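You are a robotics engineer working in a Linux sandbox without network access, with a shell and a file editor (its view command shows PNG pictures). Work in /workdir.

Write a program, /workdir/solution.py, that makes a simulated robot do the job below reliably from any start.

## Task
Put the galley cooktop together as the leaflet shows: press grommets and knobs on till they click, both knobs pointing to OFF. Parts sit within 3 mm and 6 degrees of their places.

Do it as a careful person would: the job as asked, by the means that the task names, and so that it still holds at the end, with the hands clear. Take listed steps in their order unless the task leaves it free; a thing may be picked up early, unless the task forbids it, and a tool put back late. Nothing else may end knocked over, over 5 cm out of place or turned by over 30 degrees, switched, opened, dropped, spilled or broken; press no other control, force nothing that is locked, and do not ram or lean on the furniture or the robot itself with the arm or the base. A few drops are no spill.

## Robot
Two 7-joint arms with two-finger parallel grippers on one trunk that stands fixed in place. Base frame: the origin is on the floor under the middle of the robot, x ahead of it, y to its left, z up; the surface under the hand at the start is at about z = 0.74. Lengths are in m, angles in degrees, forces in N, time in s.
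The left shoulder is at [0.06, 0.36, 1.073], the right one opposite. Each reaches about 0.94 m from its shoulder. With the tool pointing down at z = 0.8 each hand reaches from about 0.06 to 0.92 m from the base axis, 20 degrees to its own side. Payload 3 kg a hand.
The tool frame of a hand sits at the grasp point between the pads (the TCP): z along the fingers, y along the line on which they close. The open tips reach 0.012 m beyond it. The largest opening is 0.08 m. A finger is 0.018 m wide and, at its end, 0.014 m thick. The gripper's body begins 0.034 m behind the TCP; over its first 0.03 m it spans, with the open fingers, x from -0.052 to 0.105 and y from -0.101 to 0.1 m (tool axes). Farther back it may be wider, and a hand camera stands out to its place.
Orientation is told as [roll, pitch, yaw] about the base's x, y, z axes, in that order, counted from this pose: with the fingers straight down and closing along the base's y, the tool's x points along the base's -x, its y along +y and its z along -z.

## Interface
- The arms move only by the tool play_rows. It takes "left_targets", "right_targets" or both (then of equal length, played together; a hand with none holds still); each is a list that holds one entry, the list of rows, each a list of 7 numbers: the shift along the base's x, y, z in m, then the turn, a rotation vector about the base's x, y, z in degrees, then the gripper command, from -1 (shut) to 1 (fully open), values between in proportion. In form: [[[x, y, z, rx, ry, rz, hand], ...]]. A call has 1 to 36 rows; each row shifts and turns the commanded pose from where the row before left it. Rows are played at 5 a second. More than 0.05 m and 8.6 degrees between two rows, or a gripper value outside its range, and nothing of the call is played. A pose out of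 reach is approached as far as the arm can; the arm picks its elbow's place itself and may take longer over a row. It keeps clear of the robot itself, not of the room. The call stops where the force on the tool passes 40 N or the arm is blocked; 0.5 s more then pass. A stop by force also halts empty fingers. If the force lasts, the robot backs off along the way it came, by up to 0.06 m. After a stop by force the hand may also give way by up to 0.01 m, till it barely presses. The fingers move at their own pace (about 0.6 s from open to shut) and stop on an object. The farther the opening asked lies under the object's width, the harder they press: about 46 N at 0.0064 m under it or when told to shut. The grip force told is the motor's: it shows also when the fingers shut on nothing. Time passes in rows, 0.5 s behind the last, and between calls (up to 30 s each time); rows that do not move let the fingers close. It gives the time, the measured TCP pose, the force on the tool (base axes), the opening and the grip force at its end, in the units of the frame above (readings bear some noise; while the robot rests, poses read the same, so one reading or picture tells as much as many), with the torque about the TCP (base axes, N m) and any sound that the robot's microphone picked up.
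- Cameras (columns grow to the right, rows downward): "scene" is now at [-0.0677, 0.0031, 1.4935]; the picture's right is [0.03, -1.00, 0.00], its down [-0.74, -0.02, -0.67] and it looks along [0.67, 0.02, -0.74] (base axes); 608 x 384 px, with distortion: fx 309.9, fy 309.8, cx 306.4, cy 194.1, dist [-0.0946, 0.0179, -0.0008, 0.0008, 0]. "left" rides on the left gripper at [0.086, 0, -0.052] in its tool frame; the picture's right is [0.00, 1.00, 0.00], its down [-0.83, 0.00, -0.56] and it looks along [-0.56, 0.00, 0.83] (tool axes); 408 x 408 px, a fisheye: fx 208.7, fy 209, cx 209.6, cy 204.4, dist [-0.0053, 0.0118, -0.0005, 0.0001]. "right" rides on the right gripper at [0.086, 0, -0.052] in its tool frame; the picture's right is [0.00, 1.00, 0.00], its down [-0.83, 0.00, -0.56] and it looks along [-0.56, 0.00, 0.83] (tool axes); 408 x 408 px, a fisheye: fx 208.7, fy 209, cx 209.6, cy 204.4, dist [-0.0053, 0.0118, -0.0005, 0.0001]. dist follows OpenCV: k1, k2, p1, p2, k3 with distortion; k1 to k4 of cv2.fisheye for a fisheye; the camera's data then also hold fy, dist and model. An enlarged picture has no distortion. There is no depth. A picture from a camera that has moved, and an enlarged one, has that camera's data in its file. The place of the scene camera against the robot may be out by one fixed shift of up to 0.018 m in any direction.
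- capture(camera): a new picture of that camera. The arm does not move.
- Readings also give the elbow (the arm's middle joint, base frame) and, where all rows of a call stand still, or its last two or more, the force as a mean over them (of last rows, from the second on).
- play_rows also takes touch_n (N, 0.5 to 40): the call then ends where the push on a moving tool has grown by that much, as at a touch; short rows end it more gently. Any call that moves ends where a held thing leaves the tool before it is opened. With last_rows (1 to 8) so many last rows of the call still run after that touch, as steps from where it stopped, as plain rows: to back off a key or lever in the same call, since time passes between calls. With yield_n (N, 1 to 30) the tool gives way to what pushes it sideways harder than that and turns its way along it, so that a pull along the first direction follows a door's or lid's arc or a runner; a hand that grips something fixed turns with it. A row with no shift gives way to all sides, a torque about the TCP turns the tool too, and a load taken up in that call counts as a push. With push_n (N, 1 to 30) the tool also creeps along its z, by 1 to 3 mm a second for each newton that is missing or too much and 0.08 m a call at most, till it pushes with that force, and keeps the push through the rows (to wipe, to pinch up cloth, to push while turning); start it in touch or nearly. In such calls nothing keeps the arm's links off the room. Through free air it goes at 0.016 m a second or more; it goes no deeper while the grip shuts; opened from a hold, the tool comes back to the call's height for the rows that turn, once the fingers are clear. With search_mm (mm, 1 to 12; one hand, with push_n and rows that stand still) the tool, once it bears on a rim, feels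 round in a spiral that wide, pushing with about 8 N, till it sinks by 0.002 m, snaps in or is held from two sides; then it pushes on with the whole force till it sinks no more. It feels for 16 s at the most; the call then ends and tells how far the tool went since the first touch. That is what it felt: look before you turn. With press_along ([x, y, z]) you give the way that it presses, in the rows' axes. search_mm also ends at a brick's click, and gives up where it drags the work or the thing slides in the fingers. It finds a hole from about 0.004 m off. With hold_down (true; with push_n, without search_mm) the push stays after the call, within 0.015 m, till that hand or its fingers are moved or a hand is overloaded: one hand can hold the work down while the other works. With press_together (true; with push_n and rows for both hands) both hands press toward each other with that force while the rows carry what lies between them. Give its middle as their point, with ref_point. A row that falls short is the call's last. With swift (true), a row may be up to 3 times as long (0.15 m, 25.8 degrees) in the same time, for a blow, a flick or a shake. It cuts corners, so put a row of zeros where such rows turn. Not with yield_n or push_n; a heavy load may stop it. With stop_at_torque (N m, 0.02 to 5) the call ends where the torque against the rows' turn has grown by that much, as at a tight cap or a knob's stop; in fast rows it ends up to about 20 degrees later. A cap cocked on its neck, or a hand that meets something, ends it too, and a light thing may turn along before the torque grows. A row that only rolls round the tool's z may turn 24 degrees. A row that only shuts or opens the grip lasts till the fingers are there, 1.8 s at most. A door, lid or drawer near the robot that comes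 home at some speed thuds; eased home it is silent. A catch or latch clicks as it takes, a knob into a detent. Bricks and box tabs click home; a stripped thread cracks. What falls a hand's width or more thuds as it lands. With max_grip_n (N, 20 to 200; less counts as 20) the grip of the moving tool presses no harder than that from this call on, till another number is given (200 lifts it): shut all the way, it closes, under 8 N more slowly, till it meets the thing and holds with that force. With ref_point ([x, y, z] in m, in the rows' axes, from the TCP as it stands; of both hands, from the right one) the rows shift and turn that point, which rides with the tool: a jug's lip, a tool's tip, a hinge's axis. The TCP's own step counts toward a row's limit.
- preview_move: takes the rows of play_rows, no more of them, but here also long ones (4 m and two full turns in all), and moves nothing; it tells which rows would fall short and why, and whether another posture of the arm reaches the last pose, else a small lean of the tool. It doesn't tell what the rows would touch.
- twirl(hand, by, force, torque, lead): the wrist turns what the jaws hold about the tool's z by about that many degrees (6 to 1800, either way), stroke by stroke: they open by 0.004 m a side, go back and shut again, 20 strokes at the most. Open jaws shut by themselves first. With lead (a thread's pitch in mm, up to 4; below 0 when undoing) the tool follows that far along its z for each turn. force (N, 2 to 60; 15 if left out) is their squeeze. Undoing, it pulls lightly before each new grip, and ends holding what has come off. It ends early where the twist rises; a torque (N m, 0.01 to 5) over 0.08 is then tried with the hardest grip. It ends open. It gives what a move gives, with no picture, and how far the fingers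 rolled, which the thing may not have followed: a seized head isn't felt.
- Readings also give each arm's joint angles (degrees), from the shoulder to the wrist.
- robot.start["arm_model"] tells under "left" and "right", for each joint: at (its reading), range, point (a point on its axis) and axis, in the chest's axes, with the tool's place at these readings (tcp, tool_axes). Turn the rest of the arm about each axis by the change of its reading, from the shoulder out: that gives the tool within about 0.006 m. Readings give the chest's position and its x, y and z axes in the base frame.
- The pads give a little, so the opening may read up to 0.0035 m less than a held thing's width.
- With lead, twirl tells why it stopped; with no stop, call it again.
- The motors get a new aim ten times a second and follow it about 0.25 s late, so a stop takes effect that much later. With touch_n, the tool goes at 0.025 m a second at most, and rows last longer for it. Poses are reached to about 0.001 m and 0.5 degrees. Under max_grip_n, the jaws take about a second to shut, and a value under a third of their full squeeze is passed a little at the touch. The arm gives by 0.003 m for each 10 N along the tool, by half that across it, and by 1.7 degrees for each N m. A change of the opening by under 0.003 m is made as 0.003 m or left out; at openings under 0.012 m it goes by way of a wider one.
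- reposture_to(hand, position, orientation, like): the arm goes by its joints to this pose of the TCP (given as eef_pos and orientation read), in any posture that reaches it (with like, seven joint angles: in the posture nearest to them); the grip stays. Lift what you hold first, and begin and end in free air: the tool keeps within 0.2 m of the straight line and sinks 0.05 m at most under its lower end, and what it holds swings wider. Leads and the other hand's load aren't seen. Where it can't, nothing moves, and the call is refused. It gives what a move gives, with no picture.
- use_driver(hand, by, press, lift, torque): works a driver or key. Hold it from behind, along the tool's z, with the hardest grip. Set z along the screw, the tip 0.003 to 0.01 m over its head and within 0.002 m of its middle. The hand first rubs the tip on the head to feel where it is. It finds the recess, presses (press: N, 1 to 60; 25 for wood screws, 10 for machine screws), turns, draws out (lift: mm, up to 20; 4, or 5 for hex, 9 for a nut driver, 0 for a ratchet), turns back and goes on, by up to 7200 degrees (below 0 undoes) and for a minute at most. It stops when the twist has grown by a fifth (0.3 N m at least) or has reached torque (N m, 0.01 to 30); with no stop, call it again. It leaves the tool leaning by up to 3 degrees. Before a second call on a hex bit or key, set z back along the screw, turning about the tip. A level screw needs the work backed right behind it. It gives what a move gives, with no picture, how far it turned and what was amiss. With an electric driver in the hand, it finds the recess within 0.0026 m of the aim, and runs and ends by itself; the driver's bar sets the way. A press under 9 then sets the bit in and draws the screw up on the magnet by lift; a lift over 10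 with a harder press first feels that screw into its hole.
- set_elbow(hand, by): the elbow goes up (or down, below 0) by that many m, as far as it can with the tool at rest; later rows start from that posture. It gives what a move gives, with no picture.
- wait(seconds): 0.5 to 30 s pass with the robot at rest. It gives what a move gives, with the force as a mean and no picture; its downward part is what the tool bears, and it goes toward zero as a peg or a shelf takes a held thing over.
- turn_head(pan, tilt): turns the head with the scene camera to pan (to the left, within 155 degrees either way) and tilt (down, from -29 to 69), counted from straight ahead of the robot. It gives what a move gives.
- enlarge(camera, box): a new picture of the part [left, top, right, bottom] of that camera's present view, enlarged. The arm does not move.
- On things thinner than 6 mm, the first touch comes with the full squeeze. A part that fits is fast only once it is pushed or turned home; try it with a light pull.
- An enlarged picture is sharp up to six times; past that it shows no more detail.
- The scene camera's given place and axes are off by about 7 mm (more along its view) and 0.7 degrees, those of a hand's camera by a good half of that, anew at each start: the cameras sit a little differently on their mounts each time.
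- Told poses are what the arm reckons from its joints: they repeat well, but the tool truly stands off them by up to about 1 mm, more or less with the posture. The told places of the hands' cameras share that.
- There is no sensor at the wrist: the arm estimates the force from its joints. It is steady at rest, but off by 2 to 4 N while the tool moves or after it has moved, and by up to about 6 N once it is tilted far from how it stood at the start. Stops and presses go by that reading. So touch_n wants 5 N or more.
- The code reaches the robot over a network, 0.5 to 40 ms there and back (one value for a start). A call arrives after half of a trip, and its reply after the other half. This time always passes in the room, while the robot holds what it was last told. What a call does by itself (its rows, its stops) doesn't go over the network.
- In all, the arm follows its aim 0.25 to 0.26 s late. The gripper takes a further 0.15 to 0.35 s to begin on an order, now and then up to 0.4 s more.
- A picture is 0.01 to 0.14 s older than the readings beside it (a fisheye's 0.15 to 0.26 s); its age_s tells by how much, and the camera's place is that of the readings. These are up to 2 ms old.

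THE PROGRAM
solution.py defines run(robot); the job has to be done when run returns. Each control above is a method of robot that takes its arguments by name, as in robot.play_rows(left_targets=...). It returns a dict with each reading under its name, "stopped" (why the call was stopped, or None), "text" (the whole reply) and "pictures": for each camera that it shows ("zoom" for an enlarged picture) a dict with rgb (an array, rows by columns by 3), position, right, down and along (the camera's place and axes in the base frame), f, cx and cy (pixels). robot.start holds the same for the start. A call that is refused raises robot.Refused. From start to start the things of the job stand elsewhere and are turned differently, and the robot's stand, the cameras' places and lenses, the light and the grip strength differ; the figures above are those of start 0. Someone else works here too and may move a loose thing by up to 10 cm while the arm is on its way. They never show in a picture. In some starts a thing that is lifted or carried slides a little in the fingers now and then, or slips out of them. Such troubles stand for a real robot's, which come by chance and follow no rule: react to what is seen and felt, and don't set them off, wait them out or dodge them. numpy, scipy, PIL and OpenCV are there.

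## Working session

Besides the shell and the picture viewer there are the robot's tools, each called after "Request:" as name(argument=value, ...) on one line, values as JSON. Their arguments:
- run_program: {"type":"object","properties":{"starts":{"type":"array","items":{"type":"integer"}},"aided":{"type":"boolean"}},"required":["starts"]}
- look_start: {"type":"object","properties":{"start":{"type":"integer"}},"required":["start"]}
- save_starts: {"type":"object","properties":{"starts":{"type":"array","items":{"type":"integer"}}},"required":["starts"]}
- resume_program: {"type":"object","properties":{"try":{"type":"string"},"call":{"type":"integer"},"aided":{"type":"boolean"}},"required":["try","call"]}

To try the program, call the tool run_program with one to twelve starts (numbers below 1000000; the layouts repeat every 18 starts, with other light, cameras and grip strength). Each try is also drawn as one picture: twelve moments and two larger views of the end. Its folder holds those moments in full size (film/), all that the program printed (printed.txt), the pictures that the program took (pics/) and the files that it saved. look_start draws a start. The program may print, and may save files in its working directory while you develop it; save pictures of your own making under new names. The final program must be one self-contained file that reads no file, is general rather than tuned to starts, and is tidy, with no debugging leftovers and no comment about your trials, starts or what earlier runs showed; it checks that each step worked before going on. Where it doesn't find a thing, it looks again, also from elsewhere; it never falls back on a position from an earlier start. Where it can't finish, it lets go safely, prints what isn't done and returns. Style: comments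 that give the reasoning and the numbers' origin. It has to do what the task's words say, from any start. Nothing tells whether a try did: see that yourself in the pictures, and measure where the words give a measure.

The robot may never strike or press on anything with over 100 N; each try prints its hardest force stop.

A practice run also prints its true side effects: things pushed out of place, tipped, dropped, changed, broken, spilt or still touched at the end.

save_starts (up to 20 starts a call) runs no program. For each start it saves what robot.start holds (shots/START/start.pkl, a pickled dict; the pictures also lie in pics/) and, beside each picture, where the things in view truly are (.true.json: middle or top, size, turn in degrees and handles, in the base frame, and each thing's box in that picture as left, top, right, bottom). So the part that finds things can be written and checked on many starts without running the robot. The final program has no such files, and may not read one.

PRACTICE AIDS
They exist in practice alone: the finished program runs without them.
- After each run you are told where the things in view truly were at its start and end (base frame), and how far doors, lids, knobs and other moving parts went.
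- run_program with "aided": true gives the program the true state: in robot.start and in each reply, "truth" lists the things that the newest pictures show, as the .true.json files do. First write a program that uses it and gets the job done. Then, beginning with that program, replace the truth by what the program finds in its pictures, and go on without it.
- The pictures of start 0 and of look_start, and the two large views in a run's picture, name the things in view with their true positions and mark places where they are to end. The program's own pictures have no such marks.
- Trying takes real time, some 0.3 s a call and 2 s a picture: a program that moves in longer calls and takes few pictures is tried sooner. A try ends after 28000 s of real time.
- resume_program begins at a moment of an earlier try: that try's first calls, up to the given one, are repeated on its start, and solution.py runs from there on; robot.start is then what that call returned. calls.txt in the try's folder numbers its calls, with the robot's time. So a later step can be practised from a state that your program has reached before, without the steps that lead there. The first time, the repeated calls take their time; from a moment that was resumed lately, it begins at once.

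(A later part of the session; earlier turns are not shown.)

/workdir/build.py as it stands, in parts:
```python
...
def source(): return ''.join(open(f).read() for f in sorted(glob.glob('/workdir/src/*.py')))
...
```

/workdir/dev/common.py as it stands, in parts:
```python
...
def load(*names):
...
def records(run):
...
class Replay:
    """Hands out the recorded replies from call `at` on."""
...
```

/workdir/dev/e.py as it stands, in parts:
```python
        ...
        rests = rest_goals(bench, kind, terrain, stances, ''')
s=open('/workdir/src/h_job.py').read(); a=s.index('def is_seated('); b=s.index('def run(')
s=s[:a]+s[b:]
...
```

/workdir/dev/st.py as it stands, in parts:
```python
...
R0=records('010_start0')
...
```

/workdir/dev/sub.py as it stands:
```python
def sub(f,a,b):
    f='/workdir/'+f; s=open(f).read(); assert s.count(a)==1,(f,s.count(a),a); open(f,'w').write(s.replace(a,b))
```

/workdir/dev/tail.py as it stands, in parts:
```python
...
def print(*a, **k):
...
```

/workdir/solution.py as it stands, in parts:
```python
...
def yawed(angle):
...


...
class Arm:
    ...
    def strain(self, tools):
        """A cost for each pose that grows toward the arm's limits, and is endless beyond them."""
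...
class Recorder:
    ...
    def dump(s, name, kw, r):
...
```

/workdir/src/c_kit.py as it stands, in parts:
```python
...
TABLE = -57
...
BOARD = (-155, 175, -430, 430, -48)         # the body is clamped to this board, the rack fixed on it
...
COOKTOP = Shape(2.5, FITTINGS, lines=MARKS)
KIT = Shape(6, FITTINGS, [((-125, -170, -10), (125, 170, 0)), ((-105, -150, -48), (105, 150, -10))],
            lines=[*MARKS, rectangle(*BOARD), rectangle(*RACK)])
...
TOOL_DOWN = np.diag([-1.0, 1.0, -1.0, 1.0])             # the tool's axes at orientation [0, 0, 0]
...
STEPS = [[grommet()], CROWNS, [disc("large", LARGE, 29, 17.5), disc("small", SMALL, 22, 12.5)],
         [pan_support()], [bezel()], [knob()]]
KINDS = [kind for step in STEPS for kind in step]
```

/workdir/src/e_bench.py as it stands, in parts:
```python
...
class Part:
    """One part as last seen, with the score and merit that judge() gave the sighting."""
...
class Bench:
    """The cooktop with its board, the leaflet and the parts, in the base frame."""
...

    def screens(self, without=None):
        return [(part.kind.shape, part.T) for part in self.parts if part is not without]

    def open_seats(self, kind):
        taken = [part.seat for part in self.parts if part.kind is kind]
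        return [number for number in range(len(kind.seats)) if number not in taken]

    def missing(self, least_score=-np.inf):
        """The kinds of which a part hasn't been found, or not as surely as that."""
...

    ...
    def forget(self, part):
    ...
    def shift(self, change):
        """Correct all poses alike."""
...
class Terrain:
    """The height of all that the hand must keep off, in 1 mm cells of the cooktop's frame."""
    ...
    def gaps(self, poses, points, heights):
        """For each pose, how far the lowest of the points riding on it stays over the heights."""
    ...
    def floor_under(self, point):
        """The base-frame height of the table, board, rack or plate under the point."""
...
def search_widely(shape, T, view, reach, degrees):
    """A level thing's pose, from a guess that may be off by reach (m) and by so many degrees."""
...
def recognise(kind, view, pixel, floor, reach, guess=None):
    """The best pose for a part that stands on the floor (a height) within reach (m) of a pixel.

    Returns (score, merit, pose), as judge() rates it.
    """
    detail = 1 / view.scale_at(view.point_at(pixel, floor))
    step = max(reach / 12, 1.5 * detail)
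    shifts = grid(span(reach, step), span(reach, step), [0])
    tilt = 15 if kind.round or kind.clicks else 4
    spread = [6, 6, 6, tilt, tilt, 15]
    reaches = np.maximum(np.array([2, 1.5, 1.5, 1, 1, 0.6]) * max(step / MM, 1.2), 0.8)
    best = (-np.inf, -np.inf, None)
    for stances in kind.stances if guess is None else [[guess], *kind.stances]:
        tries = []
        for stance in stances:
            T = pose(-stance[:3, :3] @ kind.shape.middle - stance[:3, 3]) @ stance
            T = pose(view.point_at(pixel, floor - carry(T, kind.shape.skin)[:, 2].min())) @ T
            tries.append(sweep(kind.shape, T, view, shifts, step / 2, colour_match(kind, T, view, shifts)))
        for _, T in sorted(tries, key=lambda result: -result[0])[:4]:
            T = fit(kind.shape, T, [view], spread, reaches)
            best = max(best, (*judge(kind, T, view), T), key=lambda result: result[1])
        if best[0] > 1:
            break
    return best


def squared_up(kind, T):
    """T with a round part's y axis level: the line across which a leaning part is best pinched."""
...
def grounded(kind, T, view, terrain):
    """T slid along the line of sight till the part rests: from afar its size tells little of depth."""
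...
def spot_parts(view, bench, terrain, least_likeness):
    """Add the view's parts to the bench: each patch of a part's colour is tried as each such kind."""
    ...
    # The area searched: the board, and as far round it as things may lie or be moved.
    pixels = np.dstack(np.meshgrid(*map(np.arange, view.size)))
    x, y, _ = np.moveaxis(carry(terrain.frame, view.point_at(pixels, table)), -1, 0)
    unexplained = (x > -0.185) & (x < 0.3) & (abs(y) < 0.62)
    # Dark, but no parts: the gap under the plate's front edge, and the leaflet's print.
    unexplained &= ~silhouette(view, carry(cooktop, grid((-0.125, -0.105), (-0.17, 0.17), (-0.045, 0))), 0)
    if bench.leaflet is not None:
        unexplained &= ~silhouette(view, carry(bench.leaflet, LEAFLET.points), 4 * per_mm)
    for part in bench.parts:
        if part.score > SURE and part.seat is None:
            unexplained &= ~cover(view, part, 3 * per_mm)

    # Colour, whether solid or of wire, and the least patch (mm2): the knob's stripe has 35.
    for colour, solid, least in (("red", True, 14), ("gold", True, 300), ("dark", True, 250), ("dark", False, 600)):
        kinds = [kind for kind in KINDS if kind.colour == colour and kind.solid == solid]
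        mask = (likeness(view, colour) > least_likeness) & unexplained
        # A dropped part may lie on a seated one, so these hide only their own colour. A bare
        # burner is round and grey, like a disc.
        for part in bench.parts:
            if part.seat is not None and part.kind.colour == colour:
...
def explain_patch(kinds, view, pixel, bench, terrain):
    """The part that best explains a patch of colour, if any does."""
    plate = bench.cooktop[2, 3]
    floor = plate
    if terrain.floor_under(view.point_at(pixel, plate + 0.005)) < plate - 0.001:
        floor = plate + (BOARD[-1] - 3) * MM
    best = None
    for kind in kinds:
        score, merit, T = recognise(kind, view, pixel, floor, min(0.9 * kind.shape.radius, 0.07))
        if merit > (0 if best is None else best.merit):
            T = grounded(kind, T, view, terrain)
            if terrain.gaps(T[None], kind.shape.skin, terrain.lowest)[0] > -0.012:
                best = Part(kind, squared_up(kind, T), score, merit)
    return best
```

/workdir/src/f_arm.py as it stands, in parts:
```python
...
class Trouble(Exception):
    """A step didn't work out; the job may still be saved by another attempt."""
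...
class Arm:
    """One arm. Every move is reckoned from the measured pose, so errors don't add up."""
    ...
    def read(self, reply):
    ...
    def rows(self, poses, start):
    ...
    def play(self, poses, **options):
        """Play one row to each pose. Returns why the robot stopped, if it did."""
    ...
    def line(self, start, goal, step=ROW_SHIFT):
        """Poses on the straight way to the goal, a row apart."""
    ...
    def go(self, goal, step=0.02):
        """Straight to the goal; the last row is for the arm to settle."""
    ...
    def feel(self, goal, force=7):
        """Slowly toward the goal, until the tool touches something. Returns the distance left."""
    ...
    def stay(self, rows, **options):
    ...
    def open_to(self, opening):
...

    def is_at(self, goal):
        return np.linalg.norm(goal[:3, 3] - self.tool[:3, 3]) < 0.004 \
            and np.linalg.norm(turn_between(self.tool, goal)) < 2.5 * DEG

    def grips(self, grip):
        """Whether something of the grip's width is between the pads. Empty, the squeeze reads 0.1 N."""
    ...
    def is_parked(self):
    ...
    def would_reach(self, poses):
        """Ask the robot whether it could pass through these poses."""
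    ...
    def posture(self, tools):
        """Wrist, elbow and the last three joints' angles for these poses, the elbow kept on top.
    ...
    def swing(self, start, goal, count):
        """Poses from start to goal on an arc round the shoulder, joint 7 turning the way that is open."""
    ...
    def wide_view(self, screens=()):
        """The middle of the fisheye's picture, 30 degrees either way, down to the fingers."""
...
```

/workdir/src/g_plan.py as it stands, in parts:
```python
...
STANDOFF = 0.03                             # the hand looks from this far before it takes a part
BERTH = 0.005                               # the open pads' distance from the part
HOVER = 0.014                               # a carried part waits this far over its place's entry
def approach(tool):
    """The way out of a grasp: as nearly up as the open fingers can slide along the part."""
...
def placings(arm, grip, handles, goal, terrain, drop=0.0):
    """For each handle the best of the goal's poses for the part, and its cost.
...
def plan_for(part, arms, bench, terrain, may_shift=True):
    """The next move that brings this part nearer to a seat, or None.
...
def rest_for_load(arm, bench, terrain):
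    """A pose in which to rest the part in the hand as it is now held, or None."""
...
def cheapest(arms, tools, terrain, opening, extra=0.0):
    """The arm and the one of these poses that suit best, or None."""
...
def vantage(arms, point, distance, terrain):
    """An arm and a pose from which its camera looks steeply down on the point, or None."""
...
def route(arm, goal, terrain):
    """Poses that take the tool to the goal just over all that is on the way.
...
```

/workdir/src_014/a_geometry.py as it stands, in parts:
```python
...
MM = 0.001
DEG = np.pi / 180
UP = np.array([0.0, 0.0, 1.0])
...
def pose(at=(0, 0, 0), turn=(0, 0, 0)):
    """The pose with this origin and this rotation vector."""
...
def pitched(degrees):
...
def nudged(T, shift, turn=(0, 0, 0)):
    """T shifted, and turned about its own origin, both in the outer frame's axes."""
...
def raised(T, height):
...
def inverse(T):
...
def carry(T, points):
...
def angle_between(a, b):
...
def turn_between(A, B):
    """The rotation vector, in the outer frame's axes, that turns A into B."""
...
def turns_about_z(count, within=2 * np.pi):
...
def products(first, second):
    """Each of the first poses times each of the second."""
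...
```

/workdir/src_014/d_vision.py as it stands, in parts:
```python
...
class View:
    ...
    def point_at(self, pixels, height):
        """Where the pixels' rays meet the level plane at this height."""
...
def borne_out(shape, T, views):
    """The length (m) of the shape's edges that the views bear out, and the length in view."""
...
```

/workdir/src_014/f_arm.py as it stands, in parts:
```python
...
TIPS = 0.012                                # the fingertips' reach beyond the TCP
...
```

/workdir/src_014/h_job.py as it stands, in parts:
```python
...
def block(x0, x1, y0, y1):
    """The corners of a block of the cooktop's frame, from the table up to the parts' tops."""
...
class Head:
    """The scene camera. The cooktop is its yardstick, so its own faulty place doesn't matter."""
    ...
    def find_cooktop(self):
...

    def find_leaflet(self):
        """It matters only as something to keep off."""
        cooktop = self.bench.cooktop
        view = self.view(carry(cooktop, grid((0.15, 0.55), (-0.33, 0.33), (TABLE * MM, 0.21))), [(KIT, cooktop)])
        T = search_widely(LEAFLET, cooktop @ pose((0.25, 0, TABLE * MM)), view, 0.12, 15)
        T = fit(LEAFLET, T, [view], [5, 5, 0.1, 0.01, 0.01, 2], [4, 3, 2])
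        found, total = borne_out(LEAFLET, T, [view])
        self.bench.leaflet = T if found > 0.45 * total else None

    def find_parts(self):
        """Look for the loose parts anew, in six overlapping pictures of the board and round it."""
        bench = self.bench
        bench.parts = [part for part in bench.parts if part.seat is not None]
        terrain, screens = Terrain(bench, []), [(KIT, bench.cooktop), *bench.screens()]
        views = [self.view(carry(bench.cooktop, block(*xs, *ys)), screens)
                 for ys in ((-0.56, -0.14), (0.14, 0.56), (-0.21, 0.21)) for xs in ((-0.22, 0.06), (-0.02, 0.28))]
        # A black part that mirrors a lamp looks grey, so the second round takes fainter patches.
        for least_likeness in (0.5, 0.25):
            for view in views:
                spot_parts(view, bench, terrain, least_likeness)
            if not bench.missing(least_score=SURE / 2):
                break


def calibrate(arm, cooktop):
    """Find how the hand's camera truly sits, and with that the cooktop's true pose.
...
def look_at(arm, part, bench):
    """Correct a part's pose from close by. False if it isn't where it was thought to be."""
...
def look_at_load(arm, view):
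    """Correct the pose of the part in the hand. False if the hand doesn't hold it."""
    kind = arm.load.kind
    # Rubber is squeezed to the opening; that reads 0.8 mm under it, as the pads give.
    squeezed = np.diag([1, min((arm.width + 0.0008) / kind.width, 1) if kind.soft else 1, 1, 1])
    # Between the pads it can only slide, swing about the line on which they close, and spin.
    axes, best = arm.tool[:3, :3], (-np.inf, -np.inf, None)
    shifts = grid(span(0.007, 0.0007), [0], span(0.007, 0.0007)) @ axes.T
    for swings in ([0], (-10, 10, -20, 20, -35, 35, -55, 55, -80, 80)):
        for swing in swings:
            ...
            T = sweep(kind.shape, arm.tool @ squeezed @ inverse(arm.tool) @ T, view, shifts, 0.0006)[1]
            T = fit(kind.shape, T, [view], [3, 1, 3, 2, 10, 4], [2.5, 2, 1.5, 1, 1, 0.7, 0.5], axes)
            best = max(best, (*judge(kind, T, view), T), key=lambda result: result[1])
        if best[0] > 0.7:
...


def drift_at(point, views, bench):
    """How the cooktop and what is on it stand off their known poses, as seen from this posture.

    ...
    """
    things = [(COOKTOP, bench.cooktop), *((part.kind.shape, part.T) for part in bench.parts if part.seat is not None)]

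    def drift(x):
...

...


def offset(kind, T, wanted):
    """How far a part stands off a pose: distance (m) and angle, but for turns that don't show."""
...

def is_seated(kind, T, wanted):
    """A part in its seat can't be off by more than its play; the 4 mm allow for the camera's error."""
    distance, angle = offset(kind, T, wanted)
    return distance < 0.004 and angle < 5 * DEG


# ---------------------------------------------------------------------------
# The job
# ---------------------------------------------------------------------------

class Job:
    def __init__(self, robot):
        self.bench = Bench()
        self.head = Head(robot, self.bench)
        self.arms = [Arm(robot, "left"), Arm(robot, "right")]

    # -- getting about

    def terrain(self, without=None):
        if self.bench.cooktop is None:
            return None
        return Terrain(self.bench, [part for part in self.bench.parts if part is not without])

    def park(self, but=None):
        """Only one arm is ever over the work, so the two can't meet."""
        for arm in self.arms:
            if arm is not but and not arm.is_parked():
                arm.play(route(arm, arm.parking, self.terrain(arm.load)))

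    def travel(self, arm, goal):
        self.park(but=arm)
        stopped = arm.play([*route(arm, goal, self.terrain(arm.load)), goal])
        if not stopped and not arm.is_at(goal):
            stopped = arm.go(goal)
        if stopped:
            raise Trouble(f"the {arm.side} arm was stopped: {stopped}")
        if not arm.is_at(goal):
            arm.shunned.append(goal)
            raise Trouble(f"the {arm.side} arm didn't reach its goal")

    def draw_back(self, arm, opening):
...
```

```bash
cd /workdir/dev; python - <<'E'
from sub import sub
f='src/e_bench.py'
sub(f,"""    def screens(self, without=None):
        return [(part.kind.shape, part.T) for part in self.parts if part is not without]
""","""    def screens(self, without=None):
        return [(part.kind.shape, part.T) for part in self.parts if part is not without]

    def fixtures(self):
        \"\"\"Shapes and poses of the parts that are in their seats.\"\"\"
        return [(part.kind.shape, part.T) for part in self.parts if part.seat is not None]
""")
sub(f,"""    plate = bench.cooktop[2, 3]
    floor = plate
    if terrain.floor_under(view.point_at(pixel, plate + 0.005)) < plate - 0.001:
        floor = plate + (BOARD[-1] - 3) * MM
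    best = None
    for kind in kinds:
        score, merit, T = recognise(kind, view, pixel, floor, min(0.9 * kind.shape.radius, 0.07))
        if merit > (0 if best is None else best.merit):
            T = grounded(kind, T, view, terrain)
            if terrain.gaps(T[None], kind.shape.skin, terrain.lowest)[0] > -0.012:
                best = Part(kind, squared_up(kind, T), score, merit)
    return best
""","""    plate = bench.cooktop[2, 3]
    board = plate + (BOARD[-1] - 3) * MM    # and the table, 9 mm lower
    on_plate = terrain.floor_under(view.point_at(pixel, plate + 0.005)) > plate - 0.001
    best = None
    for kind in kinds:
        # A pan support that is seen against the plate may still have feet on the board.
        for floor in [plate] * on_plate + [board] * (not on_plate or not kind.solid):
            score, merit, T = recognise(kind, view, pixel, floor, min(0.9 * kind.shape.radius, 0.07))
            if merit > (0 if best is None else best.merit):
                T = grounded(kind, T, view, terrain)
                if not kind.solid or terrain.gaps(T[None], kind.shape.skin, terrain.lowest)[0] > -0.012:
                    best = Part(kind, squared_up(kind, T), score, merit)
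    return best
""")
sub(f,"terrain.floor_under(view.point_at(pixel, plate + 0.005)) > plate - 0.001","bool(terrain.floor_under(view.point_at(pixel, plate + 0.005)) > plate - 0.001)")
sub(f,"    tilt = 15 if kind.round or kind.clicks else 4\n    spread = [6, 6, 6, tilt, tilt, 15]\n","")
sub(f,"T = fit(kind.shape, T, [view], spread, reaches)\n            best","T = fit(kind.shape, T, [view], [6, 6, 6, 15, 15, 15], reaches)\n            best")

f='src/h_job.py'
sub(f,"""    def find_leaflet(self):""","""    def follow_cooktop(self):
        \"\"\"The board is loose on the table, so a mishap may have shifted it.\"\"\"
        bench = self.bench
        view = self.view(carry(bench.cooktop, block(-0.22, 0.22, -0.27, 0.27)), bench.fixtures())
        T = fit(KIT, search_widely(KIT, bench.cooktop, view, 0.1, 10), [view], [5, 5, 0.01, 0.01, 0.01, 2], [3, 2, 2, 1.5])
        now, before = (borne_out(KIT, place, [view])[0] for place in (T, bench.cooktop))
        if now > 1.25 * before:
            self.cooktop_seen = inverse(view.camera) @ T
            bench.shift(T @ inverse(bench.cooktop))

    def find_leaflet(self):""")
sub(f,"""        bench.parts = [part for part in bench.parts if part.seat is not None]
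        terrain, screens = Terrain(bench, []), [(KIT, bench.cooktop), *bench.screens()]
""","""        for part in bench.parts:
            part.score = 0                  # an old sighting stands until a sure one replaces it
        terrain, screens = Terrain(bench, []), [(KIT, bench.cooktop), *bench.fixtures()]
""")
sub(f,"min((arm.width + 0.0008) / kind.width, 1)","min((arm.width + 0.0008) / arm.grip.width, 1)")
sub(f,"[3, 1, 3, 2, 10, 4]","[3, 1, 3, 2, 10, 1]")
sub(f,"""    things = [(COOKTOP, bench.cooktop), *((part.kind.shape, part.T) for part in bench.parts if part.seat is not None)]
""","""    things = [(COOKTOP, bench.cooktop), *bench.fixtures()]
""")
s=open('/workdir/'+f).read()
a=s.index("def is_seated(")
new='''def is_seated(kind, T, wanted):
    """A part in its seat can't be off by more than its play; the limits allow for the camera's error."""
    distance, angle = offset(kind, T, wanted)
    return distance < 0.004 and angle < 5 * DEG


# ---------------------------------------------------------------------------
# The job
# ---------------------------------------------------------------------------

class Job:
    def __init__(self, robot):
        self.bench = Bench()
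        self.head = Head(robot, self.bench)
        self.arms = [Arm(robot, "left"), Arm(robot, "right")]

    # -- getting about

    def terrain(self, without=None):
        if self.bench.cooktop is None:
            return None
        return Terrain(self.bench, [part for part in self.bench.parts if part is not without])

    def park(self, but=None):
        """Only one arm is ever over the work, so the two can't meet."""
        for arm in self.arms:
            if arm is not but and not arm.is_parked():
                arm.play(route(arm, arm.parking, self.terrain(arm.load)))

    def travel(self, arm, goal):
        self.park(but=arm)
        way = [*route(arm, goal, self.terrain(arm.load)), goal]
        if not arm.would_reach(way):
            arm.shunned.append(goal)
            raise Trouble(f"the {arm.side} arm can't get to its goal")
        stopped = arm.play(way)
        if arm.load is not None and not arm.grips(arm.grip):
            raise Trouble(f"the {arm.load.kind.name} slipped out of the {arm.side} hand")
        # In free air the force reads up to 10 N, and the board begins to slide at 20.
        if stopped or arm.force > 14 or not arm.is_at(goal):
            arm.shunned.append(goal)
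            arm.go(raised(arm.tool, STANDOFF))
            raise Trouble(f"the {arm.side} arm was held up on its way")

    def draw_back(self, arm, width):
        """Open the fingers from this width and take them up and away."""
        arm.open_to(max(width, arm.width) + 2 * BERTH)
        arm.load = None
        arm.go(nudged(arm.tool, approach(arm.tool) * STANDOFF))

    # -- finding

    def prepare(self):
        self.park()
        self.head.find_cooktop()
        self.head.find_leaflet()
        self.head.find_parts()
        # The hands look from opposite sides, so their errors in the cooktop's turn largely cancel.
        left, right = map(self.measure_cooktop, self.arms)
        between = nudged(left, (right - left)[:3, 3] / 2, turn_between(left, right) / 2)
        self.bench.shift(between @ inverse(self.bench.cooktop))
        self.search_by_hand(KINDS)

    def measure_cooktop(self, arm):
        """Calibrate the arm's camera as it looks across both burners; failing that, from the front."""
        arm.opening = 0.06
        for x, y, z, yaw in ((0, 0.08, 0.07, -90), (-0.03, 0.05, 0.09, -45), (-0.03, 0.08, 0.09, 0)):
            try:
                place = pose((x, arm.sign * y, z), (0, 0, arm.sign * yaw * DEG))
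                self.travel(arm, self.bench.cooktop @ place @ TOOL_DOWN)
                return calibrate(arm, self.bench.cooktop)
            except Trouble as trouble:
                print(f"Trying from elsewhere: {trouble}.")
        raise Trouble(f"the {arm.side} camera can't be calibrated")

    def survey(self, kinds):
        self.park()
        self.head.follow_cooktop()
        self.head.find_leaflet()
        self.head.find_parts()
        self.search_by_hand(kinds)

    def search_by_hand(self, kinds):
        """Look from above for parts of these kinds that the head didn't see.

        First where one was last, then where the cooktop and the shoulders hide things, then all over.
        """
        bench = self.bench
        last = [carry(inverse(bench.cooktop), blank.middle)[:2] for blank in bench.blanks[-1:]]
        for x, y in (*last, (0.18, -0.12), (0.18, 0.12), (-0.1, -0.42), (0.14, -0.42), (0.02, -0.27), (-0.15, -0.1),
                     (-0.15, 0.1), (0.02, -0.56), (0.02, 0), (-0.08, 0.3), (0.14, 0.3), (-0.08, 0.5), (0.14, 0.5)):
            if not set(kinds) & set(bench.missing()):
                return
            view = self.look_down(carry(bench.cooktop, (x, y, TABLE * MM)))
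            for least_likeness in (0.5, 0.25) if view else ():
                spot_parts(view, bench, Terrain(bench, []), least_likeness)

    def look_down(self, point):
        """A hand camera's view of what is round the point, or None if no arm gets there."""
        for _ in range(3):
            choice = vantage(self.arms, point, 0.3, self.terrain())
            if choice is None:
                break
            try:
                self.travel(*choice)
                return choice[0].wide_view([(KIT, self.bench.cooktop), *self.bench.fixtures()])
            except Trouble as trouble:
                print(f"Trying from elsewhere: {trouble}.")
        return None

    # -- taking a part

    def plan(self, part, arms):
        """The best plan for the part whose poses the robot says it can reach, or None."""
        for _ in range(8):
            plan = plan_for(part, arms, self.bench, self.terrain(part))
            if plan is None:
                return None
            arm, way = plan.arm, [plan.arm.tool]
            self.park(but=arm)
            for tool in (plan.grasp, plan.target @ plan.handle):
                way += list(arm.swing(way[-1], tool, 9)[1:])
                if not arm.would_reach(way[1:]):
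                    arm.shunned.append(tool)
                    break
            else:
                return plan
        return None

    def line_up(self, part, plan):
        """Go to the part, look, and adjust. Returns the plan as it then stands."""
        kind = part.kind
        for _ in range(5):
            arm, grasp = plan.arm, plan.grasp
            arm.opening = plan.grip.width + 2 * BERTH
            self.travel(arm, nudged(grasp, approach(grasp) * STANDOFF))
            if not look_at(arm, part, self.bench):
                arm.shunned.append(grasp)
                self.bench.forget(part)
                raise Trouble(f"the {kind.name} isn't where it was seen")
            plan = self.plan(part, [arm]) or self.plan(part, self.arms)
            if plan is None:
                raise Trouble(f"there is no way to take the {kind.name}")
            if plan.arm is arm and np.linalg.norm(plan.grasp[:3, 3] - grasp[:3, 3]) < 0.012 \\
                    and np.linalg.norm(turn_between(plan.grasp, grasp)) < 18 * DEG:
                return plan
        raise Trouble(f"the {kind.name} looks different each time")

    def take(self, part, plan):
        arm, grip, kind = plan.arm, plan.grip, part.kind
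        arm.opening = grip.width + 2 * BERTH
        arm.go(nudged(plan.grasp, approach(plan.grasp) * 0.02))
        if arm.feel(plan.grasp) > 0.003:
            arm.shunned.append(plan.grasp)
            self.draw_back(arm, 0)
            raise Trouble(f"the fingers met something on their way to the {kind.name}")
        # Rubber is squeezed by 2 mm (5 N), so that it stays round enough to go into its hole.
        arm.open_to(grip.width - 0.002 if kind.soft else 0)
        if not arm.grips(grip):
            self.draw_back(arm, grip.width)
            raise Trouble(f"the grip on the {kind.name} isn't right")
        # The pads have drawn it to the middle.
        missed = carry(inverse(arm.tool), plan.grasp[:3, 3]) * [1, 0, 1]
        arm.load, arm.grip, arm.hold = part, grip, pose(missed) @ inverse(plan.handle)

    # -- setting it down

    def rest(self, arm, target):
        """Set the part in the hand down on a free spot."""
        part, tool = arm.load, target @ inverse(arm.hold)
        self.travel(arm, raised(tool, HOVER))
        arm.feel(raised(tool, -0.001))
        part.T = arm.tool @ arm.hold
        self.draw_back(arm, arm.grip.width)
        look_at(arm, part, self.bench)

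    def aim(self, arm, goal, target):
        """Hover over the seat and measure both the part in the hand and the seat.

        Returns the part's pose in the seat, and the tool's pose that brings it there.
        """
        part, kind, bench = arm.load, arm.load.kind, self.bench
        height = HOVER + kind.entry
        for _ in range(4):
            self.travel(arm, raised(target, height) @ inverse(arm.hold))
            middle = carry(raised(target, height / 2), kind.shape.middle)
            close = arm.view(middle, kind.shape.radius + height / 2 + 0.004, bench.screens(part))
            if not look_at_load(arm, close):
                raise Trouble(f"the {kind.name} isn't to be seen in the hand")
            (target,), (cost,) = placings(arm, arm.grip, [inverse(arm.hold)], goal, self.terrain(part), drop=0.003)
            if not np.isfinite(cost):
                raise Trouble(f"the {kind.name} can't be fitted as it is held")
            distance, angle = offset(kind, arm.tool @ arm.hold, raised(target, height))
            if distance < 0.005 and angle < 5 * DEG and arm.is_at(raised(target, height) @ inverse(arm.hold), 3):
                close.screens.append((kind.shape, arm.tool @ arm.hold))
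                drift = drift_at(target[:3, 3], [close, arm.wide_view(close.screens[1:])], bench)
                return target, drift @ target @ inverse(arm.hold)
        raise Trouble(f"the {kind.name} keeps shifting in the hand")

    def lower(self, arm, tool, entry):
        """Lower the load into its seat. False if it stays on the rim."""
        arm.go(raised(tool, entry + 0.003))
        arm.feel(raised(tool, -0.002))
        if arm.tool[2, 3] - tool[2, 3] > entry / 2:
            arm.stay(3, push_n=8, search_mm=4, press_along=[0, 0, -1])
        return arm.tool[2, 3] - tool[2, 3] < entry / 2

    def fit(self, arm, goal, target):
        """Bring the part in the hand to its seat, let go, and look how it sits."""
        part, kind, snaps = arm.load, arm.load.kind, arm.snaps
        for _ in range(3):
            target, tool = self.aim(arm, goal, target)
            if self.lower(arm, tool, kind.entry):
                break
            arm.go(raised(arm.tool, HOVER))
        else:
            arm.shunned.append(tool)
            raise Trouble(f"the {kind.name} doesn't go into its place")
        wanted = part.T = tool @ arm.hold
        self.draw_back(arm, arm.grip.width)
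        if not look_at(arm, part, self.bench):
            self.bench.forget(part)
            raise Trouble(f"the {kind.name} isn't where it was set down")
        if not is_seated(kind, part.T, wanted):
            raise Trouble(f"the {kind.name} doesn't sit right")
        part.T, part.seat = target, goal.seat
        part.fast = not kind.clicks or arm.snaps > snaps

    def press(self, part):
        """Press a seated part home with the shut fingertips, till it clicks."""
        kind = part.kind
        # A leaning hand presses with the lower edge of its fingertips, 9 mm off their middle.
        tips = [pitched(lean) @ TOOL_DOWN @ pose((0.008 * np.sign(lean), 0, -TIPS))
                for lean in (0, -12, 12, -24, 24)]
        tools = products(part.T @ pose((0, 0, kind.height)) @ turns_about_z(24), tips)
        choice = cheapest(self.arms, tools, self.terrain(part), 0, 20 * angle_between(tools[:, :3, 2], -UP))
        if choice is None:
            raise Trouble(f"the {kind.name} can't be reached to press it")
        arm, tool = choice
        snaps, arm.opening = arm.snaps, 0
        self.travel(arm, raised(tool, 0.016))
        arm.feel(raised(tool, -0.003))
        touched = arm.tool
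        if abs(touched[2, 3] - tool[2, 3]) < 0.005 and arm.snaps == snaps:
            arm.stay(10, push_n=30, press_along=[0, 0, -1])
            if arm.snaps == snaps:
                # The arm gives 3 mm for each 10 N, so 6 mm more bring it from 30 N to its limit.
                arm.play(arm.line(arm.tool, raised(arm.tool, -0.006), 0.001))
        arm.go(raised(touched, STANDOFF))
        part.fast = arm.snaps > snaps
        if not part.fast:
            part.seat = None
            raise Trouble(f"the {kind.name} didn't click")

    def let_go(self):
        """Leave no part in a hand: rest it on a free spot, or else on what is under it."""
        for arm in self.arms:
            if arm.load is not None and arm.grips(arm.grip):
                target = rest_for_load(arm, self.bench, self.terrain(arm.load))
                try:
                    if target is not None:
                        self.rest(arm, target)
                except Trouble as trouble:
                    print(f"It can't be rested: {trouble}.")
            if arm.load is not None:
                if arm.grips(arm.grip):
                    arm.feel(raised(arm.tool, -0.15))
                arm.load.T = arm.tool @ arm.hold
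                self.bench.forget(arm.load)
                self.draw_back(arm, arm.grip.width)

    # -- the leaflet's steps

    def undone(self, kinds):
        """The names of these kinds' parts that aren't fast in their places, one for each."""
        return [kind.name for kind in kinds
                for _ in range(len(kind.seats) - sum(part.fast for part in self.bench.parts if part.kind is kind))]

    def advance(self, kinds):
        """Do the next thing that these kinds need."""
        parts = [part for part in self.bench.parts if part.kind in kinds and not part.fast]
        for part in parts:
            if part.seat is not None:
                return self.press(part)
        # Parts that must be turned the most suit the fewest seats, so they choose first.
        for part in sorted(parts, key=lambda part: part.T[2, 2]):
            plan = self.plan(part, self.arms)
            if plan is None:
                continue
            plan = self.line_up(part, plan)
            self.take(part, plan)
            if plan.goal.seat is None:
                return self.rest(plan.arm, plan.target)
            return self.fit(plan.arm, plan.goal, plan.target)
        for arm in self.arms:
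            arm.shunned.clear()
        raise Trouble("no part that is needed next can be taken" if parts else "a part is missing")

    def assemble(self):
        for kinds in STEPS:
            troubles = 0
            for arm in self.arms:
                arm.shunned.clear()
            # Up to four moves and a press for each part, and as many again to make good mishaps.
            for _ in range(10 * len(self.undone(kinds))):
                if not self.undone(kinds):
                    break
                try:
                    self.advance(kinds)
                except Trouble as trouble:
                    troubles += 1
                    if troubles > PATIENCE:
                        raise
                    print(f"Looking round again: {trouble}.")
                    self.let_go()
                    self.survey(kinds)
            if self.undone(kinds):
                raise Trouble("the parts don't get into their places")

    def work(self):
        try:
            self.prepare()
            self.assemble()
        except Trouble as trouble:
            print(f"Giving up: {trouble}.")
            self.let_go()
        self.park()
        undone = self.undone(KINDS)
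        print(f"Not fitted: {', '.join(undone)}." if undone else "The cooktop is put together.")


def run(robot):
    Job(robot).work()
'''
open('/workdir/'+f,'w').write(s[:a]+new)
sub(f,"class Job:\n","PATIENCE = 8                                # mishaps in one of the leaflet's steps before giving up\n\n\nclass Job:\n")
sub(f,"""            distance, angle = offset(kind, arm.tool @ arm.hold, raised(target, height))
            if distance < 0.005 and angle < 5 * DEG and arm.is_at(raised(target, height) @ inverse(arm.hold), 3):
""","""            if arm.is_at(raised(target, height) @ inverse(arm.hold), 0.005, 5):
""")
sub(f,"""            if plan.arm is arm and np.linalg.norm(plan.grasp[:3, 3] - grasp[:3, 3]) < 0.012 \\
                    and np.linalg.norm(turn_between(plan.grasp, grasp)) < 18 * DEG:
""","""            if plan.arm is arm and arm.is_at(nudged(plan.grasp, approach(plan.grasp) * STANDOFF), 0.012, 18):
""")
sub(f,"not arm.is_at(goal):","not arm.is_at(goal, 0.004, 2.5):")
sub('src/f_arm.py',"""    def is_at(self, goal):
        return np.linalg.norm(goal[:3, 3] - self.tool[:3, 3]) < 0.004 \\
            and np.linalg.norm(turn_between(self.tool, goal)) < 2.5 * DEG
""","""    def is_at(self, goal, distance, degrees):
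        return np.linalg.norm(goal[:3, 3] - self.tool[:3, 3]) < distance \\
            and np.linalg.norm(turn_between(self.tool, goal)) < degrees * DEG
""")
E
export OMP_NUM_THREADS=1; python - <<'E'
from common import *
# residual after long travels, and force readings in free air
import glob
res=[];F=[]
for run in ['013_start20','014_start39','014_start41','014_start45','014_start53']:
    R=records(run)
    for c,(n,kw,r) in enumerate(R):
        if n!='play_rows' or len(kw)!=1 or r['stopped']: continue
        side='left' if 'left_targets' in kw else 'right'; rows=np.array(kw[side+'_targets'][0])
        if len(rows)<6 or abs(rows[-1,:6]).max()>1e-9: continue
        p0=next(R[k][2][side+'_eef_pos'] for k in range(c-1,-1,-1) if side+'_eef_pos' in R[k][2])
        e=np.linalg.norm(p0+rows[:,:3].sum(0)-r[side+'_eef_pos'])*1000; f=np.linalg.norm(r[side+'_contact_force'])
        res.append(e);F.append(f)
        if e>2.5 or f>7: print(run,c,len(rows),round(e,1),round(f,1),[k for k in r if 'reach' in k])
print(len(res),np.percentile(res,[50,90,99]),np.percentile(F,[50,90,99]))
E
```

```text
014_start45 89 16 284.8 2.9 ['right hand out of reach, approached as far as the arm can']
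014_start45 159 10 110.8 1.0 ['right hand out of reach, approached as far as the arm can']
014_start53 333 6 37.3 1.7 ['left hand out of reach, approached as far as the arm can']
014_start53 341 28 687.3 1.7 ['left hand out of reach, approached as far as the arm can']
97 [  0.62097393   1.13341079 300.89318332] [1.8493242  3.14370939 4.7010025 ]
```

```bash
cd /workdir; python - <<'E'
import build
s=build.source()+'''
import pickle
def run(robot):
    job=Job(robot); job.park(); rng=np.random.default_rng(int(robot.start['left_eef_pos'][0]*1e4)); out=[]
    for arm in job.arms:
        n=0
        while n<450:
            near=rng.random()<0.75
            at=(rng.uniform(0.18,0.48) if near else rng.uniform(0.45,0.9), rng.uniform(-0.55,0.55), rng.uniform(0.75,0.95))
            d=rng.uniform(0,2*np.pi); l=abs(rng.normal(0,25))*DEG
            T=pose(at)@yawed(rng.uniform(-np.pi,np.pi))@pose(turn=(rng.normal(0,0.1),l*rng.choice([-1,1]),0))@TOOL_DOWN
            if not np.isfinite(arm.strain(T[None])[0]): continue
            n+=1
            way=list(arm.swing(arm.tool,T,13)[1:])
            r=robot.preview_move(**{f"{arm.side}_targets": [arm.rows(way, arm.tool)]})
            out.append((arm.side,T,[v for k,v in r.items() if 'fall short' in k]))
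    pickle.dump(out,open('probe.pkl','wb'))
'''
open('solution.py','w').write(s)
E
```

```text
(no output)
```

Request:
run_program(starts=[0,1,3], aided=true)

```text
start 0: the program ran to its end; ended at 14 s after 902 calls; force stops 0; side effects: none; picture: runs/015_start0/film.png
truly, at the start (base frame, m): pan support middle [0.537, 0.349, 0.772], turned -70.0 degrees; pan support middle [0.718, 0.248, 0.772], turned 27.0 degrees; large burner crown middle [0.798, -0.411, 0.754], turned 103.0 degrees; large burner disc middle [0.795, -0.292, 0.753], turned -147.0 degrees; small burner crown middle [0.443, -0.431, 0.754], turned 89.0 degrees; small burner disc middle [0.625, -0.345, 0.756], turned -90.0 degrees; knob bezel middle [0.675, -0.24, 0.753], turned -26.0 degrees; knob bezel middle [0.555, -0.34, 0.753], turned -90.0 degrees; rubber grommet middle [0.549, -0.465, 0.748], turned -172.0 degrees; rubber grommet middle [0.535, -0.224, 0.758], turned -152.0 degrees; rubber grommet middle [0.672, -0.38, 0.758], turned 161.0 degrees; rubber grommet middle [0.722, -0.449, 0.758], turned 83.0 degrees; cooktop knob middle [0.61, -0.262, 0.762], turned -15.0 degrees; cooktop knob middle [0.469, -0.267, 0.762], turned 141.0 degrees; cooktop body middle [0.61, -0.02, 0.783], turned -90.0 degrees; cooktop kit board middle [0.62, -0.02, 0.75], turned -90.0 degrees
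truly, at the end (base frame, m): pan support middle [0.537, 0.349, 0.772], turned -70.0 degrees; pan support middle [0.718, 0.248, 0.772], turned 27.0 degrees; large burner crown middle [0.798, -0.411, 0.754], turned 103.0 degrees; large burner disc middle [0.795, -0.292, 0.753], turned -147.0 degrees; small burner crown middle [0.443, -0.431, 0.754], turned 89.0 degrees; small burner disc middle [0.625, -0.345, 0.756], turned -90.0 degrees; knob bezel middle [0.675, -0.24, 0.753], turned -26.0 degrees; knob bezel middle [0.555, -0.34, 0.753], turned -90.0 degrees; rubber grommet middle [0.549, -0.465, 0.748], turned -172.0 degrees; rubber grommet middle [0.535, -0.224, 0.758], turned -152.0 degrees; rubber grommet middle [0.672, -0.38, 0.758], turned 161.0 degrees; rubber grommet middle [0.722, -0.449, 0.758], turned 83.0 degrees; cooktop knob middle [0.61, -0.262, 0.762], turned -15.0 degrees; cooktop knob middle [0.469, -0.267, 0.762], turned 141.0 degrees

start 1: the program ran to its end; ended at 18 s after 902 calls; force stops 0; side effects: none; picture: runs/015_start1/film.png
truly, at the start (base frame, m): pan support middle [0.334, 0.491, 0.772], turned -94.0 degrees; pan support middle [0.553, 0.446, 0.772], turned 112.0 degrees; large burner crown middle [0.601, -0.137, 0.75], turned -148.0 degrees; large burner disc middle [0.492, -0.119, 0.756], turned 4.0 degrees; small burner crown middle [0.418, -0.123, 0.759], turned -75.0 degrees; small burner disc middle [0.425, -0.195, 0.756], turned -90.0 degrees; knob bezel middle [0.248, 0.045, 0.751], turned -91.0 degrees; knob bezel middle [0.355, -0.19, 0.753], turned -90.0 degrees; rubber grommet middle [0.257, -0.293, 0.758], turned -8.0 degrees; rubber grommet middle [0.322, -0.07, 0.758],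 turned 159.0 degrees; rubber grommet middle [0.44, -0.308, 0.748], turned 89.0 degrees; rubber grommet middle [0.574, -0.229, 0.758], turned -121.0 degrees; cooktop knob middle [0.272, -0.118, 0.762], turned -159.0 degrees; cooktop knob middle [0.247, -0.238, 0.759], turned 125.0 degrees; galley cooktop leaflet middle [0.763, 0.137, 0.873], turned -88.0 degrees; cooktop body middle [0.41, 0.13, 0.783], turned -90.0 degrees
truly, at the end (base frame, m): pan support middle [0.334, 0.491, 0.772], turned -94.0 degrees; pan support middle [0.553, 0.446, 0.772], turned 112.0 degrees; large burner crown middle [0.601, -0.137, 0.75], turned -148.0 degrees; large burner disc middle [0.492, -0.119, 0.756], turned 4.0 degrees; small burner crown middle [0.418, -0.123, 0.759], turned -75.0 degrees; small burner disc middle [0.425, -0.195, 0.756], turned -90.0 degrees; knob bezel middle [0.248, 0.045, 0.751], turned -91.0 degrees; knob bezel middle [0.355, -0.19, 0.753], turned -90.0 degrees; rubber grommet middle [0.257, -0.293, 0.758], turned -8.0 degrees; rubber grommet middle [0.322, -0.07, 0.758], turned 159.0 degrees; rubber grommet middle [0.44, -0.308, 0.748], turned 89.0 degrees; rubber grommet middle [0.574, -0.229, 0.758], turned -121.0 degrees; cooktop knob middle [0.272, -0.118, 0.762], turned -159.0 degrees; cooktop knob middle [0.247, -0.238, 0.759], turned 125.0 degrees

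start 3: the program ran to its end; ended at 30 s after 902 calls; force stops 0; side effects: none; picture: runs/015_start3/film.png
truly, at the start (base frame, m): pan support middle [0.376, 0.409, 0.768], turned 30.0 degrees; pan support middle [0.554, 0.402, 0.772], turned 88.0 degrees; large burner crown middle [0.593, -0.284, 0.759], turned 135.0 degrees; large burner disc middle [0.644, -0.379, 0.753], turned -120.0 degrees; small burner crown middle [0.512, -0.2, 0.759], turned -124.0 degrees; small burner disc middle [0.475, -0.295, 0.756], turned -90.0 degrees; knob bezel middle [0.405, -0.205, 0.753], turned -90.0 degrees; knob bezel middle [0.405, -0.29, 0.753], turned -90.0 degrees; rubber grommet middle [0.333, -0.389, 0.758], turned -91.0 degrees; rubber grommet middle [0.409, -0.419, 0.748], turned -28.0 degrees; rubber grommet middle [0.422, -0.334, 0.757], turned 170.0 degrees; rubber grommet middle [0.657, -0.283, 0.749], turned -168.0 degrees; cooktop knob middle [0.296, 0.102, 0.759], turned 111.0 degrees; cooktop knob middle [0.335, -0.29, 0.762], turned -125.0 degrees; galley cooktop leaflet middle [0.794, 0.011, 0.873], turned -90.0 degrees; cooktop body middle [0.46, 0.03, 0.783], turned -90.0 degrees
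truly, at the end (base frame, m): pan support middle [0.376, 0.409, 0.768], turned 30.0 degrees; pan support middle [0.554, 0.402, 0.772], turned 88.0 degrees; large burner crown middle [0.593, -0.284, 0.759], turned 135.0 degrees; large burner disc middle [0.644, -0.379, 0.753], turned -120.0 degrees; small burner crown middle [0.512, -0.2, 0.759], turned -124.0 degrees; small burner disc middle [0.475, -0.295, 0.756], turned -90.0 degrees; knob bezel middle [0.405, -0.205, 0.753], turned -90.0 degrees; knob bezel middle [0.405, -0.29, 0.753], turned -90.0 degrees; rubber grommet middle [0.333, -0.389, 0.758], turned -91.0 degrees; rubber grommet middle [0.409, -0.419, 0.748], turned -28.0 degrees; rubber grommet middle [0.422, -0.334, 0.757], turned 170.0 degrees; rubber grommet middle [0.657, -0.283, 0.749], turned -168.0 degrees; cooktop knob middle [0.296, 0.102, 0.759], turned 111.0 degrees; cooktop knob middle [0.335, -0.29, 0.762], turned -125.0 degrees
```

```bash
cd /workdir/dev; export OMP_NUM_THREADS=1; cat > probe.py <<'E'
from st import *
import re,collections
rb=Replay(R0); A={s:Arm(rb,s) for s in('left','right')}
D=[d for f in glob.glob('/workdir/runs/015_*/probe.pkl') for d in pickle.load(open(f,'rb'))]
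why=[re.search(r'\(row \d+: ([^;)]*)',d[2][0]).group(1) if d[2] else 'ok' for d in D]
if __name__=='__main__':
    print(collections.Counter(why))
    W=np.array([A[s].posture(T[None])[0][0]*[1,A[s].sign,1] for s,T,_ in D]); P=np.array([T[:3,3]*[1,A[s].sign,1] for s,T,_ in D])
    im=np.full((2*450,1500,3),255,'u1')
    for w,p,y in zip(W,P,why):
        col=(200,200,200) if y=='ok' else (0,0,255) if 'other' in y else (255,0,0) if 'body' in y else (0,160,0)
        for k,q in enumerate((w,p)): cv2.circle(im,(int(750-q[1]*1200),int(450*k+440-q[0]*600)),3,col,-1)
    for k in(0,1):
        for x in(.1,.2,.3,.4): cv2.line(im,(0,int(450*k+440-x*600)),(1500,int(450*k+440-x*600)),(220,220,0))
    for y in(-.36,0,.36): cv2.line(im,(int(750-y*1200),0),(int(750-y*1200),900),(220,220,0))
    cv2.imwrite('m.png',im)
E
python probe.py
```

```text
Counter({'ok': 2574, 'the arm would meet the other arm': 84, "the arm would meet the robot's body": 38, 'joint 1, 7 at its end (1 is at the shoulder': 1, 'joint 4, 7 at its end (1 is at the shoulder': 1, 'joint 2, 4 at its end (1 is at the shoulder': 1, 'joint 7 at its end (1 is at the shoulder': 1})
```

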